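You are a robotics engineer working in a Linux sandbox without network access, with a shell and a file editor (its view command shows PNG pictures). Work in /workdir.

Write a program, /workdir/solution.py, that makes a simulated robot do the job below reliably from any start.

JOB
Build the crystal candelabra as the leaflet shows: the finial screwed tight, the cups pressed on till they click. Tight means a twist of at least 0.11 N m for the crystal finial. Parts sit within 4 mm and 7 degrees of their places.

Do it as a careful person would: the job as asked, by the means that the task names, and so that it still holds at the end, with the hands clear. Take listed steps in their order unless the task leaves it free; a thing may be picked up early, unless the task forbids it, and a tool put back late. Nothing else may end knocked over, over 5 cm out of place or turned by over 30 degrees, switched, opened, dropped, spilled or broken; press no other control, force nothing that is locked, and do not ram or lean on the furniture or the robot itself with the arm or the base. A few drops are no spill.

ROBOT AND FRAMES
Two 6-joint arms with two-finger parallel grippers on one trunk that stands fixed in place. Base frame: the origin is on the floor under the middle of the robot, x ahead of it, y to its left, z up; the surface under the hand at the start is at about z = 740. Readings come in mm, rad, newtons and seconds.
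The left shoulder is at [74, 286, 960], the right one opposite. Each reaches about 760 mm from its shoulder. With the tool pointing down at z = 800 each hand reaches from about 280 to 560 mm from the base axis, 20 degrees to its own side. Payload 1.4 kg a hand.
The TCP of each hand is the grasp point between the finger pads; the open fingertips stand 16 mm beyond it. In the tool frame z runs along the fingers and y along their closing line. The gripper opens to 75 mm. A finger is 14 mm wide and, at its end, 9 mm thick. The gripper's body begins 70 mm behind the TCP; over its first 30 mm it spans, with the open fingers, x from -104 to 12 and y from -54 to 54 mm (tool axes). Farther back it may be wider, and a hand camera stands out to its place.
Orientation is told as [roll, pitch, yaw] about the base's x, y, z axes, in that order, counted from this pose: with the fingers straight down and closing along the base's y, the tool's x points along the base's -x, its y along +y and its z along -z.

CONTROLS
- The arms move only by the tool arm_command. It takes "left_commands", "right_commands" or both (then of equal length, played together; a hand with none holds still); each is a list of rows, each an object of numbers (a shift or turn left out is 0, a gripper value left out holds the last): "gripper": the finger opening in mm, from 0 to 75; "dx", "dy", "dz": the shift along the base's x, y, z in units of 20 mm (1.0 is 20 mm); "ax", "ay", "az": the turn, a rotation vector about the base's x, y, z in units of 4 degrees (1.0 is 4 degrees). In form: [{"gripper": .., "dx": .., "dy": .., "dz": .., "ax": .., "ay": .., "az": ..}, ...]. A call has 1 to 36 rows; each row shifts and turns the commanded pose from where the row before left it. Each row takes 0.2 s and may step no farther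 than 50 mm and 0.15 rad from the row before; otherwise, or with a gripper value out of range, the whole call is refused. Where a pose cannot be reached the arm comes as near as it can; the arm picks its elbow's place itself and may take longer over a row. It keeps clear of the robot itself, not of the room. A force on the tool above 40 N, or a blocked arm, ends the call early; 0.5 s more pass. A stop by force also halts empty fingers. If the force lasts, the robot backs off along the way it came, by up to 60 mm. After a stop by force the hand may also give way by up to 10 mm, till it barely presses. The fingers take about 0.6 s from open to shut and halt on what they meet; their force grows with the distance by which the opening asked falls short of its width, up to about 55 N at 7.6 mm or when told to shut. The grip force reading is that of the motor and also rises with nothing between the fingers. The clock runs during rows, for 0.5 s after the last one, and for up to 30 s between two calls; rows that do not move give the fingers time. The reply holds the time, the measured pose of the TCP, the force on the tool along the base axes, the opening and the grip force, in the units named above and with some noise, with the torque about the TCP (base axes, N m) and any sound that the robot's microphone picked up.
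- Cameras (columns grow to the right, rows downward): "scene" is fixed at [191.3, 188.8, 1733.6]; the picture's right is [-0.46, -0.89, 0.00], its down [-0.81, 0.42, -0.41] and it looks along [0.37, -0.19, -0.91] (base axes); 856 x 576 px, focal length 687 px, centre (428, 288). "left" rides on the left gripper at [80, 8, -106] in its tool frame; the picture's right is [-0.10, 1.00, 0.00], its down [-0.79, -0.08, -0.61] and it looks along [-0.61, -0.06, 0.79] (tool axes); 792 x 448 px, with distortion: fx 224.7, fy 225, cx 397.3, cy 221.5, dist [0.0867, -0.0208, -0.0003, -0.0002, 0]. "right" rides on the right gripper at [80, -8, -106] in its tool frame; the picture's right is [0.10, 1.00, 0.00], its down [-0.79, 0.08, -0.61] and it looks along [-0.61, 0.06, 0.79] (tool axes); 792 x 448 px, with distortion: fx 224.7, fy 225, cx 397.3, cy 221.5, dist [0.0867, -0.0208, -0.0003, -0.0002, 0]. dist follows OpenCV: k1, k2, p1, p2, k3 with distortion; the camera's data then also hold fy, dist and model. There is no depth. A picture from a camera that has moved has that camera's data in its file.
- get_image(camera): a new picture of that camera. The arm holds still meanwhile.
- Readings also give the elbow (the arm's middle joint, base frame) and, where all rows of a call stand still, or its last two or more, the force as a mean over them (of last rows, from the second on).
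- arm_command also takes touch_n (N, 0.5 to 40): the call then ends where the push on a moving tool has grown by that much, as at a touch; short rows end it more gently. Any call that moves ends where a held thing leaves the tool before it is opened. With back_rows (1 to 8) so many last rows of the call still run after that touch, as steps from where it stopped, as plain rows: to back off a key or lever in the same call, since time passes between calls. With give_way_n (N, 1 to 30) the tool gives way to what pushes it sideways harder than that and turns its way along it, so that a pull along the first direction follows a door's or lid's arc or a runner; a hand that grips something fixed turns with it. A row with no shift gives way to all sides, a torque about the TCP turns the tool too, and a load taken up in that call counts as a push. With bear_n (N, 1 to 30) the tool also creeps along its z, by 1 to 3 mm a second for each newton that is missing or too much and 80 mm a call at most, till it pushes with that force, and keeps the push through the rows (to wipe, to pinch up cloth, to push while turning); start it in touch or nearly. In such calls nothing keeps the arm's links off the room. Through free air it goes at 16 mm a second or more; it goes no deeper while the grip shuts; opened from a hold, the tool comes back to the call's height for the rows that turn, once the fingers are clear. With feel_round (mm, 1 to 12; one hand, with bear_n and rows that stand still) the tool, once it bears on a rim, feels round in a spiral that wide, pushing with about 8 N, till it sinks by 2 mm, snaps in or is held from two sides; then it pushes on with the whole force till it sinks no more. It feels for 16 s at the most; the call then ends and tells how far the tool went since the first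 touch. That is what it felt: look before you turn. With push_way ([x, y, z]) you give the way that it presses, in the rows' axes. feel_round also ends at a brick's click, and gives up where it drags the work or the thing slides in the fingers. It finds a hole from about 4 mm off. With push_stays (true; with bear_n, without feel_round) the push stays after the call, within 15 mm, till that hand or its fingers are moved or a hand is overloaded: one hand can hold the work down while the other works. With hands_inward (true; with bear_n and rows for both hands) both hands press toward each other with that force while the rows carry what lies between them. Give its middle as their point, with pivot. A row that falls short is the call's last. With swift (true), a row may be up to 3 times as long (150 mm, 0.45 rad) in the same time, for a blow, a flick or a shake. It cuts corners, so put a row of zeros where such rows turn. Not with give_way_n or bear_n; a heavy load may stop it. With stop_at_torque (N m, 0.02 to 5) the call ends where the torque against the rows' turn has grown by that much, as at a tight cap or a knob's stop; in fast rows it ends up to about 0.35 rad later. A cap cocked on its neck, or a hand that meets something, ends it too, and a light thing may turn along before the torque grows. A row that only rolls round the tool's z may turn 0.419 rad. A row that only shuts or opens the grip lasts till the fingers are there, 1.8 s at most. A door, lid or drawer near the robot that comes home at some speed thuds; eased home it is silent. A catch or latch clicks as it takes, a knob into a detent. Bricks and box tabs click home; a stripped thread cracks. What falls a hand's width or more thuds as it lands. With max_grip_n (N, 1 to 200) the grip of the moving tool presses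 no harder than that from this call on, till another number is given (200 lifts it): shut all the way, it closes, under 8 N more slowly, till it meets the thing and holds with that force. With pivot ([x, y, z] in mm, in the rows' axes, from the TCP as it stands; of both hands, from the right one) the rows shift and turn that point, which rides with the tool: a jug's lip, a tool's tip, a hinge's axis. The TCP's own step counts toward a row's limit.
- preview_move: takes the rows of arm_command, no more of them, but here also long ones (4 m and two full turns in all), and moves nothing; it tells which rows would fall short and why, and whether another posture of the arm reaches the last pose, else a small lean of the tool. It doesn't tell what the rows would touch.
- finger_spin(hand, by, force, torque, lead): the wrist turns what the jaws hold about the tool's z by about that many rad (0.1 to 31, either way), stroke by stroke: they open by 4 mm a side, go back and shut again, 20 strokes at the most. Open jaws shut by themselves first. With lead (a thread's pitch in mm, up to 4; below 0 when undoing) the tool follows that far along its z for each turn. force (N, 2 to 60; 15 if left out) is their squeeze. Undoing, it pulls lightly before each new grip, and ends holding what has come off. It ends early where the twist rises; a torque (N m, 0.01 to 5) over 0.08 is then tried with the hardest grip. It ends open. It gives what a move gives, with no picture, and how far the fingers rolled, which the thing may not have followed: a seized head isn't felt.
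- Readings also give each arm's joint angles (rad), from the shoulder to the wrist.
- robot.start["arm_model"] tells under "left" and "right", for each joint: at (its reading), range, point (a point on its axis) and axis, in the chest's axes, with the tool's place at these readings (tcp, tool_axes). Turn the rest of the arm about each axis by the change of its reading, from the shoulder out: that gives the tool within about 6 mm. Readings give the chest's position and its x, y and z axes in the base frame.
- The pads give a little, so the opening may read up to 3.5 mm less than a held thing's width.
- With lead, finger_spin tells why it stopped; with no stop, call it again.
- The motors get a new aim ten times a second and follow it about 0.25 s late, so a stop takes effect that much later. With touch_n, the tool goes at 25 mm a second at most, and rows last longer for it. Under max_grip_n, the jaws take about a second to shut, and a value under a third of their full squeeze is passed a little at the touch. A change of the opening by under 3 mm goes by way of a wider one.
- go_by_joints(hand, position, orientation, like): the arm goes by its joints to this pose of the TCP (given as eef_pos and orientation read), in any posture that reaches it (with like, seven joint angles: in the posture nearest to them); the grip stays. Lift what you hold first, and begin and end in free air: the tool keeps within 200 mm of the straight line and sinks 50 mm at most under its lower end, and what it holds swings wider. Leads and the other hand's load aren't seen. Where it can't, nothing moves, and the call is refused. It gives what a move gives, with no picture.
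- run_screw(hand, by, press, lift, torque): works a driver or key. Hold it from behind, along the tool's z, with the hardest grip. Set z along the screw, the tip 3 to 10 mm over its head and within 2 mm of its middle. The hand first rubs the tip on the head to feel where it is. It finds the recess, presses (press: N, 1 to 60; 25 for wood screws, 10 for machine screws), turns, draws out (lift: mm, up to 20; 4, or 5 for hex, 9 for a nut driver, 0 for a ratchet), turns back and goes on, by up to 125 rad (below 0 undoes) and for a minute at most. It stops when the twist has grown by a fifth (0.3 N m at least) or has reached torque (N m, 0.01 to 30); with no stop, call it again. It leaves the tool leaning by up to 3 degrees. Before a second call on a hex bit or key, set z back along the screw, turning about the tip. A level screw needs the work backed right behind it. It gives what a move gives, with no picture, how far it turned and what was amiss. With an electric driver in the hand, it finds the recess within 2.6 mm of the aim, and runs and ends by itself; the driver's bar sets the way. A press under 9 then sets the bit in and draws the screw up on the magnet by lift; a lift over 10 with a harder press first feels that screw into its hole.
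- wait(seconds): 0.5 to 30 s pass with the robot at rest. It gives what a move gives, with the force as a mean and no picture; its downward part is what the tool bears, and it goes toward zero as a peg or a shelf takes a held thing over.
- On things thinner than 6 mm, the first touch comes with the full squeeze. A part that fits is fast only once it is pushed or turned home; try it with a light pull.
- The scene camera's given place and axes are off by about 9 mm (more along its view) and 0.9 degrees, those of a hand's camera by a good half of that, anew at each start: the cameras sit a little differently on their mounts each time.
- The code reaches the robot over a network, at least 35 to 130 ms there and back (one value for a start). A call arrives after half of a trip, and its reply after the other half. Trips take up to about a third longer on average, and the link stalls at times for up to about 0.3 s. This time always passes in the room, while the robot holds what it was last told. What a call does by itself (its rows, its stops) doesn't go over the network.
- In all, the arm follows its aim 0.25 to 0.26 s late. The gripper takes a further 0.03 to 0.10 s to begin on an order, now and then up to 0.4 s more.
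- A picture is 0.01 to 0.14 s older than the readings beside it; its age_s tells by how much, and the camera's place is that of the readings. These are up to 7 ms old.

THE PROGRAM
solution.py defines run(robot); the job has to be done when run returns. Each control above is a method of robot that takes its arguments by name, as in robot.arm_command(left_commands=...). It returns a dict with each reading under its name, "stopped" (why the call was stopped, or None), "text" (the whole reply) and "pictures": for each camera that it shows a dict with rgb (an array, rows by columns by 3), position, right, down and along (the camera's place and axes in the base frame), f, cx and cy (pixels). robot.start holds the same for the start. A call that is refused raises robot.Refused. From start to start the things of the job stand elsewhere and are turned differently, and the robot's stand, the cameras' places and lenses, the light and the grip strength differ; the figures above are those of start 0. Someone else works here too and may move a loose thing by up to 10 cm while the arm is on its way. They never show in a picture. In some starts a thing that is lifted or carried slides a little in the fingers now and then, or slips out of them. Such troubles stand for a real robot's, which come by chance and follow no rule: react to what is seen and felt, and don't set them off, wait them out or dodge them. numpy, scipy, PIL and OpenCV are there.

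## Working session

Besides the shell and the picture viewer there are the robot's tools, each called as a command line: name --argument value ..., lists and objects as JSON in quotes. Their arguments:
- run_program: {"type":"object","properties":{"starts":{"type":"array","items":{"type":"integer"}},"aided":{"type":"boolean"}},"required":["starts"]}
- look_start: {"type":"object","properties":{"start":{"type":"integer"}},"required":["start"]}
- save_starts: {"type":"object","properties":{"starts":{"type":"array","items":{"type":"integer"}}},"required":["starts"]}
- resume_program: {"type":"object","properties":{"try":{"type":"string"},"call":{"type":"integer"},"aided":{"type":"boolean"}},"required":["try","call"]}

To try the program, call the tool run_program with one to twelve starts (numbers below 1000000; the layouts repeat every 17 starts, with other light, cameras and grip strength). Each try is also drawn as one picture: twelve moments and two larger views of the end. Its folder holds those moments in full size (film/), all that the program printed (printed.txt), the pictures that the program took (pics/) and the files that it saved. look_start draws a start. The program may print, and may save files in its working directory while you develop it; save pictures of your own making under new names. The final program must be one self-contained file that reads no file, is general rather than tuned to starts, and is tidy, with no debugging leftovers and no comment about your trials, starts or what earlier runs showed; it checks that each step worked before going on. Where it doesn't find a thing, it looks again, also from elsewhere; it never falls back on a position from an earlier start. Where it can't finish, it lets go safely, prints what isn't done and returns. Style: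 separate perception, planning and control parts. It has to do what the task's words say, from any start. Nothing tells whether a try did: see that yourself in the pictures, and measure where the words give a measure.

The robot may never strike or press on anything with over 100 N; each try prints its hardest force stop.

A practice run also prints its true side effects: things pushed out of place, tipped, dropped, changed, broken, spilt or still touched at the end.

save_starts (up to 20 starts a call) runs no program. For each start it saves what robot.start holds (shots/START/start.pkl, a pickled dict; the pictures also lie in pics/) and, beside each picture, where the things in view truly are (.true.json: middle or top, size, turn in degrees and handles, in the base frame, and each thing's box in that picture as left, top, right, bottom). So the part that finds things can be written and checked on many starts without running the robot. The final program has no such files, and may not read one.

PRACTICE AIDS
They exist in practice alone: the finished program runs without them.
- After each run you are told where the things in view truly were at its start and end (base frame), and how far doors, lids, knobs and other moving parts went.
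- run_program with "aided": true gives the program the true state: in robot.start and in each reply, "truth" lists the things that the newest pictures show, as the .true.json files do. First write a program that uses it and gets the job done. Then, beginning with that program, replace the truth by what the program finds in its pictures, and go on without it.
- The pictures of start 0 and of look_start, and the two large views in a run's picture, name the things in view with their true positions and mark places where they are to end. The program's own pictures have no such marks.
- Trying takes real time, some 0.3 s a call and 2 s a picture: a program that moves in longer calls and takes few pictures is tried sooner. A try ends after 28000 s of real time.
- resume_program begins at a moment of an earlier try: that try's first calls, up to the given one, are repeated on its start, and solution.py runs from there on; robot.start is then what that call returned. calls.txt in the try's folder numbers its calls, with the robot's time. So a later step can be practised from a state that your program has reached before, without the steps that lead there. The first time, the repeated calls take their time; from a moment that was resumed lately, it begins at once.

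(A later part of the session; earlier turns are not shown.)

View /workdir/tmp/a.png

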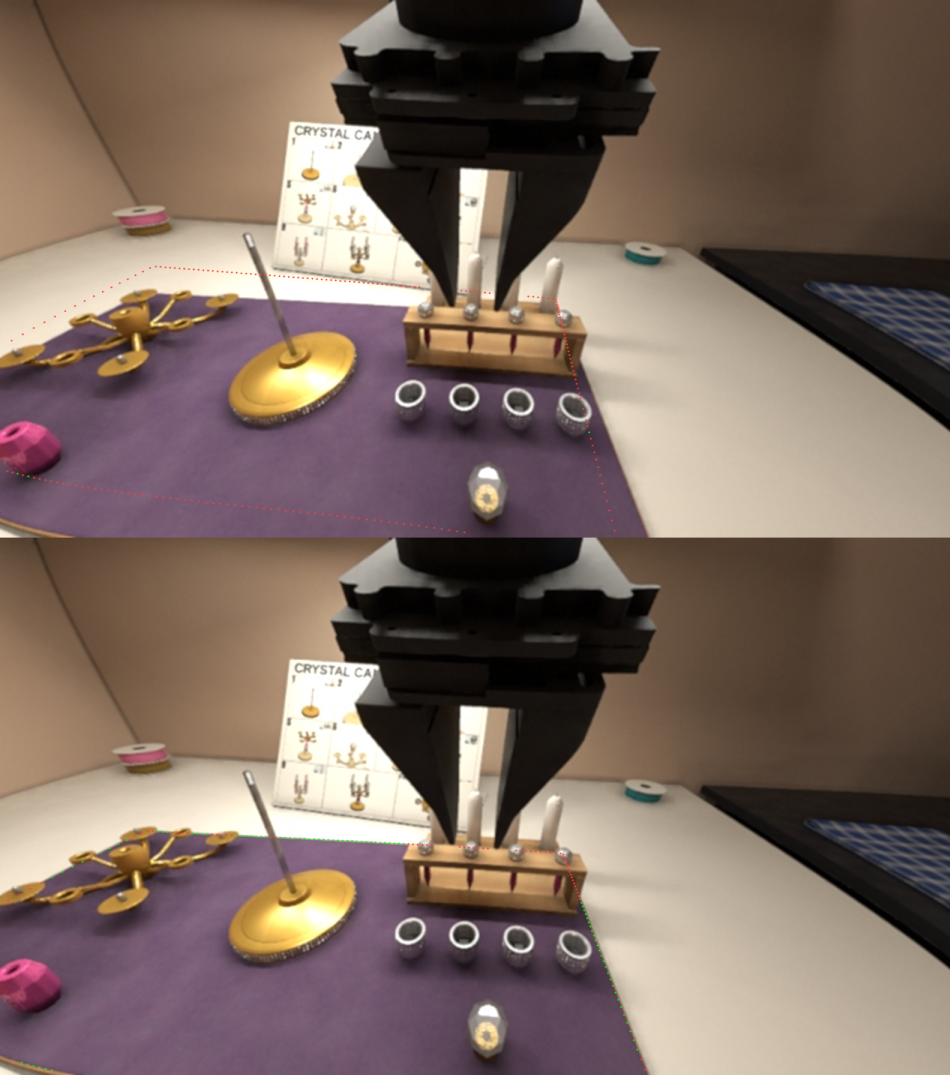

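```bash
cd /workdir; python3 - <<'E'
import re,glob
for f in sorted(glob.glob('keep/03[1-4]*/dev.log')):
    big=[]
    for l in open(f):
        m=re.match(r'\s+LOOK (\d+)',l)
        if m:
            for h,q,d in re.findall(r'([lr]) q([\d.]+)/\d+ d\[([^\]]*)\]',l):
                d=[float(x) for x in d.split()]
                if max(map(abs,d[3:]))>2.3 or max(map(abs,d[:3]))>12: big.append(f"{m[1]}{h}:{max(d[:3],key=abs):.0f}mm,{d[3:]}")
    if '206' not in f: print(f[5:17],*big[:6])
E
cat runs/034_start210/printed.txt | cut -c1-200; grep -n 'LOOK 2[5-9]\|LOOK 3[0-3]' runs/034_start210/dev.log | cut -c1-150
```

```text
032_start109
032_start112
032_start113
032_start114
032_start115
032_start116
032_start119
032_start121 3r:20mm,[0.5, -3.7, -1.7]
034_start200
034_start201
034_start202
034_start203
034_start204
034_start205
034_start207
034_start208 3r:16mm,[0.6, -3.3, -1.6]
034_start209
034_start210
034_start211
A step did not work: the fingers closed to 0.0 mm on the finial.
A step did not work: the right hand does not get to its place.
A step did not work: the fingers closed to 0.7 mm on the crystal finial.
follow foot [496.   -9.9 749.1] True [472.7   0.7 749.1]
Traceback (most recent call last):
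  File "/workdir/devhook.py", line 113, in main
    try: g['go'](Spy(robot))
         ~~~~~~~^^^^^^^^^^^^
  File "<string>", line 3, in go
  File "/workdir/app.py", line 2387, in run
    builder.build()
    ~~~~~~~~~~~~~^^
  File "/workdir/app.py", line 2215, in build
    self.complete(self.seat)
    ~~~~~~~~~~~~~^^^^^^^^^^^
  File "/workdir/devhook.py", line 123, in g
    r=f(self,*a,**k)
  File "/workdir/app.py", line 2245, in complete
    finish(self.worker, part, seat)
    ~~~~~~^^^^^^^^^^^^^^^^^^^^^^^^^
  File "/workdir/app.py", line 2337, in tighten
    if wrench.run_down() and self.cinch(wrench):
                             ~~~~~~~~~~^^^^^^^^
  File "/workdir/app.py", line 2353, in cinch
    before = self.crown_twist(watcher, widely=True)
  File "/workdir/devhook.py", line 124, in g
    if post: post(self,r,*a,**k)
             ~~~~^^^^^^^^^^^^^^^
TypeError: <lambda>() got an unexpected keyword argument 'widely'

checkpoint end call 272 t 606.7 real 1603
173:  LOOK 25 cpu1.3 r q0.71/1069 d[ 4.6  2.7 -1.2  0.1  0.2  0.2]
181:  LOOK 26 cpu1.2 r q0.70/812 d[ 0.4 -0.5  0.3  0.  -0.  -0.1]
188:  LOOK 27 cpu2.7 l q0.69/860 d[-0.5 -1.6 -0.5  0.2 -0.  -0. ] r q0.77/723 d[ 0.6 -1.1 -1.8 -0.2  0.2 -0.2]
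195:  LOOK 28 cpu2.1 l q0.69/862 d[-0.3 -0.1 -0.2  0.  -0.   0. ] r q0.75/778 d[-0.3  0.1 -0.4  0.  -0.   0.1]
291:  LOOK 29 cpu0.8 r q0.32/494 d[ 0.9 -0.5 -0.7  0.1  0.   0.2]
306:  LOOK 30 cpu0.8 r q0.34/524 d[-1.4  0.2  0.6  0.2 -0.1  0.1]
321:  LOOK 31 cpu1.1 l q0.46/620 d[-0.7 -0.6 -1.  -0.2 -0.6  0.3]
326:  LOOK 32 cpu1.2 l q0.57/634 d[ 0.3  1.  -2.4  0.2 -0.1 -0.1]
330:  LOOK 33 cpu1.8 l q0.42/670 d[-0.  -1.1 -0.6  0.2 -0.3  0.3]
```

```bash
cd /workdir; sed -n '195,345p' runs/034_start210/dev.log | sed 's/lag\[[^]]*\] //' | cut -c1-190 | awk 'NR<22 || NR>72'
```

```text
  LOOK 28 cpu2.1 l q0.69/862 d[-0.3 -0.1 -0.2  0.  -0.   0. ] r q0.75/778 d[-0.3  0.1 -0.4  0.  -0.   0.1]
     foot 0.59/60 0.84/21 moved[-0.1 -0.  -0.   0.1 -0.   0. ] +-[0.3 0.3 0.  0.1 0.1 0. ] at[496.   -9.9 749.1] lean0.1 [([495.0, -5.0, 838.0], -90.0, 0)]
     crystal finial 0.77/14 0.75/72 moved[ 0.   0.1 -0.1  0.   0.   0. ] +-[0.4 0.3 0.2 0.3 0.3 0. ] at[496.2  -8.7 937.3] lean0.1 err[ 0.3  0.3 -0.3] true[495.0, -4.0, 956.0] tilt1 yaw-159.
     crown 0.67/281 0.74/534 moved[ 0.1  0.  -0.1 -0.1  0.   0. ] +-[0.2 0.2 0.2 0.1 0.2 0.1] at[496.1 -10.5 873.3] lean0.1 err[0.3 0.5 0. ] true[495.0, -6.0, 894.0] tilt0 yaw-88.0
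## enter
145 t260.3 r n2 d[ 0.7 -3.3 -3.7 -0.3  0.4 -0.3] at[489.9   3.3 971.3] F[-0.6, -0.6, -1.0] T[0.01, 0.02, 0.01] w28.7 g33.9   
146 t261.3 r n2 d[ 2.2  0.3  1.9  0.2 -0.3 -0.1] at[490.6   3.5 972.2] F[-0.5, 0.0, -0.6] T[-0.02, 0.05, -0.01] w28.7 g33.2   
147 t262.3 r n2 d[ 1.1  0.2 -2.  -0.1  0.1 -0.1] at[492.7   4.1 971.4] F[-1.9, -0.6, -0.5] T[-0.02, -0.02, -0.03] w28.7 g33.8   
148 t263.4 r n2 d[-2.6 -1.5 -5.5 -0.5  0.7  0. ] at[491.    3.2 965.3] F[-2.1, -0.7, -0.6] T[-0.02, -0.04, 0.04] w28.7 g34.1   
149 t264.4 r n2 d[ 0.5  2.9 -0.3  0.1 -0.1  0.2] at[490.8   4.2 965.8] F[-1.6, -1.5, -1.3] T[0.02, 0.01, 0.02] w28.7 g34.0   
150 t265.5 r n2 d[-0.   1.5 -2.  -0.1  0.1  0.1] at[490.6   5.  963.4] F[-2.0, -2.3, 0.1] T[0.41, -0.04, 0.03] w28.7 g33.8   
## entered [-0.2  0.3 -5.5]
151 t268.5 l n7 d[107.8 105.3 -29.7  -1.2  -1.6 -39.4] at[444.4 207.9 986.4] F[1.2, -0.4, 0.5] T[-0.02, 0.03, 0.04] w74.6 g0.0   
152 t271.4 r n10 d[-10.1  -0.5 -19.6   0.9   3.8 -59.9] at[491.1   6.5 956.7] F[-2.9, -5.5, 0.3] T[0.0, -0.02, 0.05] w28.7 g32.3   
153 t272.4 r n1 d[0. 0. 0. 0. 0. 0.] at[484.9   5.  951. ] F[-0.6, -0.2, -0.3] T[0.01, 0.0, 0.02] w43.8 g0.0   
154 t276.9 r n18 d[ 10.8  -8.2  12.1  -5.7  -9.1 119.3] at[491.   -1.8 957.1] F[-2.4, -1.0, -1.9] T[0.0, -0.01, -0.02] w43.8 g0.1   
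155 t278.3 r n1 d[0. 0. 0. 0. 0. 0.] at[493.   -1.7 955.2] F[-5.4, -1.3, 0.5] T[-0.11, 0.07, -0.05] w29.9 g21.0 {'max_grip_n': 25}  
156 t282.7 r n18 d[ -10.1    7.1  -12.4    1.9    5.9 -119.8] at[491.2   6.4 951.4] F[-1.8, -3.3, -0.4] T[-0.13, -0.05, 0.02] w29.9 g21.0   
157 t283.7 r n1 d[0. 0. 0. 0. 0. 0.] at[486.1   4.1 947.5] F[0.3, -1.2, -0.6] T[-0.03, -0.04, 0.03] w43.9 g0.1   
158 t288.3 r n18 d[ 10.1  -7.1  12.1  -5.7  -9.1 119.5] at[491.5  -0.3 958.1] F[-6.4, -2.8, -2.2] T[0.01, -0.02, -0.04] w43.9 g0.0   
159 t289.9 r n1 d[0. 0. 0. 0. 0. 0.] at[491.5   1.2 958. ] F[3.9, 2.2, -0.4] T[0.04, -0.01, -0.04] w28.9 g22.5 {'max_grip_n': 25}  
211 t448.3 r n1 d[0. 0. 0. 0. 0. 0.] at[491.7   3.  955.5] F[3.3, 1.4, 1.6] T[-0.04, 0.18, 0.04] w28.4 g21.5 {'max_grip_n': 25}  
212 t452.8 r n18 d[  -5.5    8.8   -1.9    6.9    7.  -119.7] at[493.6   4.5 952. ] F[2.0, -3.0, 0.6] T[-0.08, 0.11, 0.07] w28.2 g21.8 {'stop_at_torque': 0.13}  
213 t453.8 r n1 d[0. 0. 0. 0. 0. 0.] at[489.3   8.9 954. ] F[3.3, 3.8, 0.9] T[-0.06, -0.01, 0.03] w43.5 g0.1   
214 t458.3 r n18 d[  5.5  -8.8   1.9  -6.7  -7.3 119.7] at[490.9   3.8 954.8] F[-7.2, -2.5, -1.7] T[0.0, -0.05, -0.04] w43.5 g0.0   
215 t460.0 r n1 d[0. 0. 0. 0. 0. 0.] at[491.7   4.2 952.4] F[-3.2, 0.4, 0.2] T[0.01, -0.18, -0.06] w29.9 g20.8 {'max_grip_n': 25}  
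216 t467.2 r n18 d[  -5.5    8.8   -1.9    6.9    7.  -119.7] at[494.6   4.  949.2] F[0.0, -3.8, 0.6] T[-0.05, 0.01, -0.02] w29.9 g20.7 {'stop_at_torque': 0.13}  
217 t468.2 r n1 d[0. 0. 0. 0. 0. 0.] at[488.6   9.2 949.6] F[-1.5, -1.0, -0.6] T[-0.01, -0.02, 0.02] w44.0 g0.1   
218 t472.7 r n18 d[  5.5  -8.8   1.9  -6.7  -7.3 119.7] at[491.5   3.6 955.1] F[-2.8, -1.0, -0.9] T[-0.01, -0.03, -0.03] w44.0 g0.1   
219 t474.4 r n1 d[0. 0. 0. 0. 0. 0.] at[491.3   3.9 951.4] F[-2.8, 0.0, -1.1] T[0.1, -0.13, -0.03] w28.5 g21.8 {'max_grip_n': 25}  
220 t480.1 r n18 d[  -5.8    9.1   -1.9    6.9    7.1 -119.7] at[493.8   4.6 949.1] F[0.5, -3.1, 0.6] T[0.06, 0.03, 0.04] w27.9 g22.8 {'stop_at_torque': 0.13}  
221 t481.2 r n1 d[0. 0. 0. 0. 0. 0.] at[486.8  11.4 949.8] F[-1.4, -2.0, -1.6] T[0.02, -0.03, 0.02] w43.1 g0.1   
222 t485.6 r n18 d[  5.8  -9.1   1.9  -6.7  -7.3 119.7] at[490.6   3.9 954.1] F[-2.7, -1.0, -0.5] T[0.01, 0.0, -0.03] w43.1 g0.0   
223 t487.2 r n1 d[0. 0. 0. 0. 0. 0.] at[490.9   4.2 951.6] F[-2.1, -0.4, -0.4] T[0.03, -0.1, 0.0] w30.1 g22.1 {'max_grip_n': 25}  
224 t495.2 r n18 d[  -5.6    8.9   -1.9    6.9    7.  -119.7] at[474.9  15.3 948. ] F[-4.2, -2.5, -0.2] T[0.27, -0.12, 0.06] w30.0 g22.2 {'stop_at_torque': 0.13}  
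225 t496.3 r n1 d[0. 0. 0. 0. 0. 0.] at[483.   15.6 949.8] F[-0.7, -1.3, -0.4] T[0.03, 0.02, 0.04] w44.0 g0.1   
226 t500.7 r n18 d[  5.7  -8.8   1.6  -6.7  -7.3 119.7] at[491.2  27.7 971.4] F[-6.6, 2.7, -0.1] T[0.01, 0.04, -0.16] w43.8 g0.1   
227 t503.3 r n1 d[0. 0. 0. 0. 0. 0.] at[484.   25.5 970.1] F[-5.7, 1.5, -0.1] T[0.0, 0.04, -0.08] w0.0 g43.5 {'max_grip_n': 25}  
## A step did not work: the fingers closed to 0.0 mm on the finial.
228 t504.5 l n0 d[0. 0. 0. 0. 0. 0.] at[445.3 208.9 985.6] F[0.2, -0.8, -1.2] T[-0.01, 0.01, -0.02] w74.6 g0.1 {'seconds': 0.5}  
228 t504.5 r n0 d[0. 0. 0. 0. 0. 0.] at[483.9  25.5 970.1] F[-2.9, 2.3, 0.9] T[0.02, 0.02, 0.0] w0.0 g44.0 {'seconds': 0.5}  
229 t505.7 r n1 d[0. 0. 0. 0. 0. 0.] at[498.8  26.9 974.3] F[1.6, 4.9, 2.3] T[0.03, 0.04, -0.11] w41.0 g0.0   
230 t507.6 r n6 d[ 6.7 -5.5 59.1  5.4 -4.5  1.7] at[ 498.2   -0.6 1011.2] F[-6.6, -2.0, -2.8] T[0.02, -0.03, -0.03] w41.0 g0.1   
231 t510.5 r n10 d[-10.5  10.3   5.6   2.5   8.7 -60.9] at[ 489.     8.4 1013.9] F[0.4, -0.2, -0.3] T[0.03, -0.02, 0.03] w49.2 g0.0   
## pick crystal finial [495.8 -10.1 918.1] lean 0 right [33.6 40.5]
  LOOK 29 cpu0.8 r q0.32/494 d[ 0.9 -0.5 -0.7  0.1  0.   0.2]
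     LOW crown@496,-11:0.19/322
     crystal finial 0.41/73 moved[ 5.6 -0.5  0.3  0.   0.   0. ] +-[1.1 0.8 1.1 0.  0.  0. ] at[501.4 -10.6 918.3] lean0.1 err[ 5.5 -0.6  0.8] true[471.0, 8.0, 936.0] tilt0 yaw153.0
233 t513.9 r n8 d[  5.5  -0.1 -55.7  -0.6   0.7   0.1] at[495.    9.6 967.2] F[1.6, 0.9, 2.1] T[-0.01, 0.05, -0.05] w49.2 g0.1   
234 t515.1 r n3 d[-0.4 -8.5  2.2 -0.   0.  -0.7] at[495.6   8.5 967.7] F[3.1, 2.4, 0.5] T[-0.02, 0.04, -0.02] w49.0 g0.5   
235 t516.1 r n2 d[-1.5 -6.7 -3.  -0.4  0.5 -0.5] at[495.6   5.6 969.5] F[3.2, 4.1, 1.7] T[-0.05, 0.04, -0.04] w49.0 g0.2   
236 t517.2 r n2 d[-1.4 -3.9 -3.  -0.3  0.4 -0.3] at[495.5   3.8 970.1] F[3.8, 3.9, 1.2] T[0.0, -0.01, -0.07] w49.0 g0.9   
237 t518.2 r n2 d[-1.3 -2.3 -3.  -0.3  0.4 -0.1] at[495.5   3.4 970.1] F[0.3, 2.3, 0.6] T[0.06, 0.03, -0.05] w49.0 g0.7   
238 t519.3 r n2 d[-1.3 -1.9 -3.  -0.3  0.4 -0.1] at[495.5   3.2 970. ] F[-0.6, 2.0, 1.5] T[0.02, 0.03, -0.05] w49.0 g0.8   
## A step did not work: the right hand does not get to its place.
239 t520.4 l n0 d[0. 0. 0. 0. 0. 0.] at[445.3 208.9 985.6] F[-1.0, 0.4, 0.2] T[-0.01, 0.01, 0.0] w74.6 g0.1 {'seconds': 0.5}  
239 t520.4 r n0 d[0. 0. 0. 0. 0. 0.] at[495.5   3.1 970. ] F[0.4, 2.2, 1.6] T[0.07, 0.01, -0.06] w49.0 g1.0 {'seconds': 0.5}  
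240 t522.3 r n6 d[-21.2   3.8  51.    3.3  -2.7   1. ] at[468.8 -10.2 999.6] F[2.1, 0.5, 1.0] T[0.04, 0.0, 0.02] w49.1 g0.1   
241 t524.4 r n6 d[ 24.7  21.1   9.   -1.6   2.2 -11.7] at[ 491.     9.3 1014.5] F[-2.5, -2.7, -1.1] T[0.0, -0.06, 0.06] w49.1 g0.0   
## pick crystal finial [501.4 -10.6 918.3] lean 0 right [21.3 39.7]
  LOOK 30 cpu0.8 r q0.34/524 d[-1.4  0.2  0.6  0.2 -0.1  0.1]
     LOW crown@496,-11:0.19/333
     crystal finial 0.43/76 moved[-1.  -1.2  4.5  0.   0.   0. ] +-[1.3 0.6 0.9 0.  0.  0. ] at[500.5 -11.8 922.8] lean0.1 err[ 4.6 -1.8  5.3] true[471.0, 8.0, 936.0] tilt0 yaw153.0
243 t527.4 r n6 d[  2.2  -2.1 -44.8   0.3  -0.4  -0. ] at[492.5   7.7 970.4] F[-0.6, 0.6, 0.7] T[-0.04, 0.05, 0.03] w49.1 g0.0   
244 t528.4 r n2 d[ 2.1 -7.2  2.2  0.1 -0.1 -0.8] at[494.6   2.  967.5] F[-0.5, 0.3, 0.0] T[-0.01, 0.0, -0.01] w49.1 g0.1   
245 t529.5 r n2 d[-0.2 -0.8 -5.2 -0.4  0.5 -0.1] at[495.4   1.8 966.3] F[4.8, 2.0, 0.6] T[-0.04, 0.06, 0.04] w49.1 g0.2   
246 t530.5 r n2 d[-0.9 -0.5 -3.5 -0.3  0.4  0. ] at[495.8   1.9 965. ] F[0.8, 1.6, 0.7] T[-0.01, 0.01, -0.02] w49.1 g0.2   
247 t532.8 r n1 d[0. 0. 0. 0. 0. 0.] at[495.4   1.  963.8] F[-1.3, -0.8, -0.4] T[0.03, -0.01, 0.04] w0.7 g0.1 {'max_grip_n': 40.0}  
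## A step did not work: the fingers closed to 0.7 mm on the crystal finial.
248 t533.9 l n0 d[0. 0. 0. 0. 0. 0.] at[445.3 208.9 985.6] F[-0.8, -0.3, -0.5] T[0.0, 0.02, 0.0] w74.6 g0.0 {'seconds': 0.5}  
248 t533.9 r n0 d[0. 0. 0. 0. 0. 0.] at[495.4   0.9 963.9] F[-0.7, 0.1, 0.1] T[0.02, -0.03, 0.01] w0.7 g0.2 {'seconds': 0.5}  
249 t535.0 r n1 d[0. 0. 0. 0. 0. 0.] at[498.   -0.6 965.2] F[-1.3, -1.4, -0.7] T[0.04, -0.03, -0.03] w42.0 g0.0   
250 t536.8 r n6 d[-28.5  -5.7  38.7   0.   -0.5  -0.4] at[468.   -5.  999.1] F[0.5, -0.2, -0.5] T[0.02, 0.0, 0.01] w42.0 g0.2   
251 t539.2 l n8 d[ 13.4  85.8 -53.   14.6  10.9  39.8] at[456.8 293.4 934.6] F[-0.8, -0.9, 0.8] T[-0.01, 0.01, 0.0] w19.9 g0.1   
follow foot [496.   -9.9 749.1] False [496.   -9.9 749.1]
  LOOK 31 cpu1.1 l q0.46/620 d[-0.7 -0.6 -1.  -0.2 -0.6  0.3]
     LOW foot@496,-10:0.13/49 crown@496,-11:0.31/207
253 t543.2 r n10 d[-129.5 -252.    10.7   -6.5   13.4   -0. ] at[ 337.1 -257.1 1011.2] F[1.3, 1.1, 0.7] T[0.01, -0.01, -0.01] w42.0 g0.1   
254 t546.0 l n10 d[-112.3 -264.3    6.5   -0.1    0.7    9.5] at[346.2  31.4 940.5] F[-1.9, 1.1, -0.2] T[-0.04, 0.03, -0.03] w19.9 g0.1   
follow foot [496.   -9.9 749.1] False [496.   -9.9 749.1]
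  LOOK 32 cpu1.2 l q0.57/634 d[ 0.3  1.  -2.4  0.2 -0.1 -0.1]
     LOW foot@496,-10:0.20/60 bead@497,-10:0.16/19 crown@496,-11:0.26/129
256 t549.7 l n8 d[149.9 132.3  37.5   0.    0.  -20.1] at[495.4 162.1 979.6] F[-2.7, 1.6, -1.5] T[-0.03, -0.03, 0.03] w19.9 g0.1   
## follow foot [496.   -9.9 749.1] True [472.7   0.7 749.1]
  LOOK 33 cpu1.8 l q0.42/670 d[-0.  -1.1 -0.6  0.2 -0.3  0.3]
     LOW crown@473,0:0.22/281
258 t554.2 r n6 d[123.  -43.1 -68.1  -4.6   4.9  14.3] at[ 458.1 -300.8  942.9] F[-1.3, 0.0, -0.2] T[-0.03, 0.01, -0.02] w20.0 g0.0   
  LOOK 34 cpu1.0 r q0.62/1139 d[ 0.1  1.9  1.3 -0.5  0.1 -0.1]
     LOW crown@473,0:0.25/246
260 t558.2 r n10 d[-119.9  272.7    2.2    3.5    2.2   -9.8] at[338.5 -29.3 943.9] F[-0.2, -0.3, -0.2] T[0.01, -0.01, 0.03] w20.0 g0.1   
  LOOK 35 cpu0.8 r q0.60/974 d[-0.4 -0.8 -1.3 -0.2 -0.2  0.1]
     LOW foot@473,1:0.39/69 crown@473,0:0.21/139
262 t561.5 r n8 d[ 153.4 -138.5   36.7   -2.6   -1.2   20. ] at[ 491.  -165.9  981.7] F[-4.1, -0.3, -1.1] T[0.0, -0.03, -0.08] w20.0 g0.0   
  LOOK 36 cpu0.8 r q0.49/970 d[-2.5  0.5 -1.  -0.3 -0.8  0.1]
     LOW crown@473,0:0.16/285
follow rack [ 535.8 -237.4  749.1] True [ 535.6 -237.6  749.1]
## stock [] [('finial', [471.0, 3.0, 917.0], 0)]
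264 t594.1 l n9 d[ -25.6 -155.1   27.7  -14.9  -17.9    9.3] at[ 470.4    5.6 1002.5] F[2.3, -0.9, 1.2] T[0.0, 0.02, -0.02] w50.0 g0.1   
## pick crystal finial [471.1   3.2 916.8] lean 0 left [-36.1  40.4]
  LOOK 37 cpu1.1 l q0.71/875 d[-2.  -1.2 -0.   0.  -0.2 -0.2]
```

View /workdir/runs/034_start210/looks/029.jpg

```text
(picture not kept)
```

```bash
cd /workdir; for d in keep/03[24]*; do echo -n "$(basename $d) strokes $(grep -c ' n1[0-9] d\[.* -1[0-9][0-9]\.[0-9]\] at' $d/dev.log) torque-strokes $(grep -c stop_at_torque $d/dev.log) "; grep 'torque grew' $d/dev.log | sed 's/.*\(lag\[[^]]*\]\) \(F[^]]*\]\) \(T[^]]*\]\).*} /\1 \2 \3 /' | cut -c1-170 | tr '\n' '|'; echo; done; grep -n 'THREAD\|^BEADS\|^FOOT\|^FINIAL' src/20_kit.py; sed -n '205,266p' runs/034_start210/dev.log | grep stop_at | cut -c1-200
```

```text
032_start109 strokes 19 torque-strokes 7 lag[  4.5   5.9   1.8   1.3  -1.6 113.3] F[-3.6, -0.7, -2.2] T[0.03, 0.07, -0.07] stopped in row 3 (right hand): the torque grew by the amount asked; the commanded pose i|
032_start112 strokes 18 torque-strokes 7 lag[-3.8  0.   1.2  0.2  1.3 15.1] F[1.0, 2.5, 1.9] T[0.04, -0.01, -0.13] stopped in row 17 (right hand): the torque grew by the amount asked; the commanded pose is now t|
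032_start113 strokes 18 torque-strokes 6 lag[ 1.9 -1.8  0.7 -0.5 -0.3 27.6] F[0.6, 0.4, 1.9] T[0.16, -0.02, -0.04] stopped in row 16 (right hand): the torque grew by the amount asked; the commanded pose is now t|
032_start114 strokes 18 torque-strokes 7 lag[ 1.6  0.7  5.1 -1.2 -0.4 29.5] F[1.5, 1.4, 1.9] T[0.07, 0.08, -0.06] stopped in row 15 (right hand): the torque grew by the amount asked; the commanded pose is now th|
032_start115 strokes 10 torque-strokes 6 lag[ 0.3 -2.4 -3.4  1.9  0.3 41.1] F[0.5, 0.9, 1.5] T[0.08, 0.02, -0.05] stopped in row 13 (right hand): the torque grew by the amount asked; the commanded pose is now th|
032_start116 strokes 17 torque-strokes 7 lag[ 2.3 -1.3 -0.2  0.3 -0.8 40.1] F[0.8, 0.5, 0.8] T[0.04, -0.02, -0.03] stopped in row 13 (right hand): the torque grew by the amount asked; the commanded pose is now t|
032_start119 strokes 13 torque-strokes 6 lag[ 2.5 -3.6  5.2  0.9  1.3 33.1] F[1.8, 1.8, 1.8] T[0.09, 0.02, -0.09] stopped in row 15 (right hand): the torque grew by the amount asked; the commanded pose is now th|
032_start121 strokes 18 torque-strokes 6 lag[12.5 10.6  7.2  4.5 -5.1 71.8] F[-1.4, -1.3, -0.2] T[0.15, 0.12, -0.06] stopped in row 9 (right hand): the torque grew by the amount asked; the commanded pose is now |
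034_start200 strokes 2 torque-strokes 7 lag[ 5.1  3.   1.   0.9 -0.6 41.2] F[1.2, 0.2, 1.5] T[0.16, 0.0, -0.07] stopped in row 13 (right hand): the torque grew by the amount asked; the commanded pose is now the|
034_start201 strokes 18 torque-strokes 7 lag[-0.2 -1.   4.4 -0.8 -2.3 40.5] F[0.2, 0.2, 0.3] T[0.14, 0.03, -0.04] stopped in row 13 (right hand): the torque grew by the amount asked; the commanded pose is now th|
034_start202 strokes 18 torque-strokes 6 lag[-1.8 -3.5  4.9 -2.5 -0.7 37.6] F[1.7, 0.7, 1.5] T[0.1, -0.02, -0.03] stopped in row 13 (right hand): the torque grew by the amount asked; the commanded pose is now th|
034_start203 strokes 15 torque-strokes 8 lag[ 0.2 -0.5  5.  -1.4 -2.2 41. ] F[0.2, 0.5, 1.1] T[0.23, 0.0, -0.02] stopped in row 13 (right hand): the torque grew by the amount asked; the commanded pose is now the|
034_start204 strokes 12 torque-strokes 6 lag[ 1.9 -4.1 -3.7  0.6  1.6 36.3] F[2.2, 1.3, 2.2] T[0.1, 0.05, -0.08] stopped in row 13 (right hand): the torque grew by the amount asked; the commanded pose is now the|
034_start205 strokes 13 torque-strokes 7 lag[-0.2 -1.3  6.2 -0.  -1.4 30.2] F[1.5, 0.9, 1.8] T[0.16, 0.05, -0.04] stopped in row 14 (right hand): the torque grew by the amount asked; the commanded pose is now th|
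034_start206 strokes 0 torque-strokes 0 
034_start207 strokes 18 torque-strokes 8 lag[-2.3 -2.6  1.1 -1.9 -1.  39.8] F[0.6, 0.6, 0.6] T[0.16, 0.03, 0.0] stopped in row 13 (right hand): the torque grew by the amount asked; the commanded pose is now the |
034_start208 strokes 18 torque-strokes 6 lag[ 0.7  0.8  2.3  1.6 -1.1 39.5] F[1.1, 1.3, 0.7] T[0.17, 0.08, -0.03] stopped in row 13 (right hand): the torque grew by the amount asked; the commanded pose is now th|
034_start209 strokes 18 torque-strokes 6 lag[ 3.5 -2.1  6.5 -1.2 -2.6 39.3] F[0.8, 0.3, 1.3] T[0.17, -0.02, -0.09] stopped in row 13 (right hand): the torque grew by the amount asked; the commanded pose is now t|
034_start210 strokes 18 torque-strokes 8 lag[-5.6 -1.2 -0.4  0.3  0.9 58.2] F[2.5, -1.5, 3.0] T[0.21, 0.08, -0.12] stopped in row 2 (left hand): the torque grew by the amount asked; the commanded pose is now the|
034_start211 strokes 16 torque-strokes 6 lag[ 1.4  0.8  5.   0.7 -0.4 32. ] F[1.9, 1.8, 1.5] T[0.16, -0.04, -0.05] stopped in row 14 (right hand): the torque grew by the amount asked; the commanded pose is now t|
44:THREAD_PITCH, THREAD_LENGTH = 1.0, 5.5
77:FOOT = Kind('foot', [
93:FINIAL = Kind('crystal finial', [
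107:BEADS = (BALL, SPACER, BARREL)
200 t411.7 r n18 d[  -5.5    8.8   -2.     6.9    7.  -119.7] at[493.6   5.1 950.4] lag[ 6.6 -2.1 -0.7 -0.5 -0.9 -0.9] F[-2.8, -5.9, -0.3] T[-0.05, -0.07, 0.05] w28.3 g22.1 {'stop_at_torque': 0.13}  
204 t425.9 r n18 d[  -5.8    8.9   -1.6    6.9    7.  -119.7] at[493.9   4.9 950.1] lag[ 7.1 -2.5 -1.  -0.3 -0.7 -0.7] F[0.1, -2.3, 0.7] T[-0.04, -0.03, 0.01] w29.8 g22.1 {'stop_at_torque': 0.13}  
208 t441.2 r n18 d[  -6.     9.4   -1.9    6.9    7.1 -119.7] at[493.9   4.8 951.3] lag[ 7.4 -3.   0.2 -0.4 -1.2 -1.2] F[1.1, -2.9, -0.8] T[-0.03, -0.03, -0.02] w28.4 g22.3 {'stop_at_torque': 0.13}  
```

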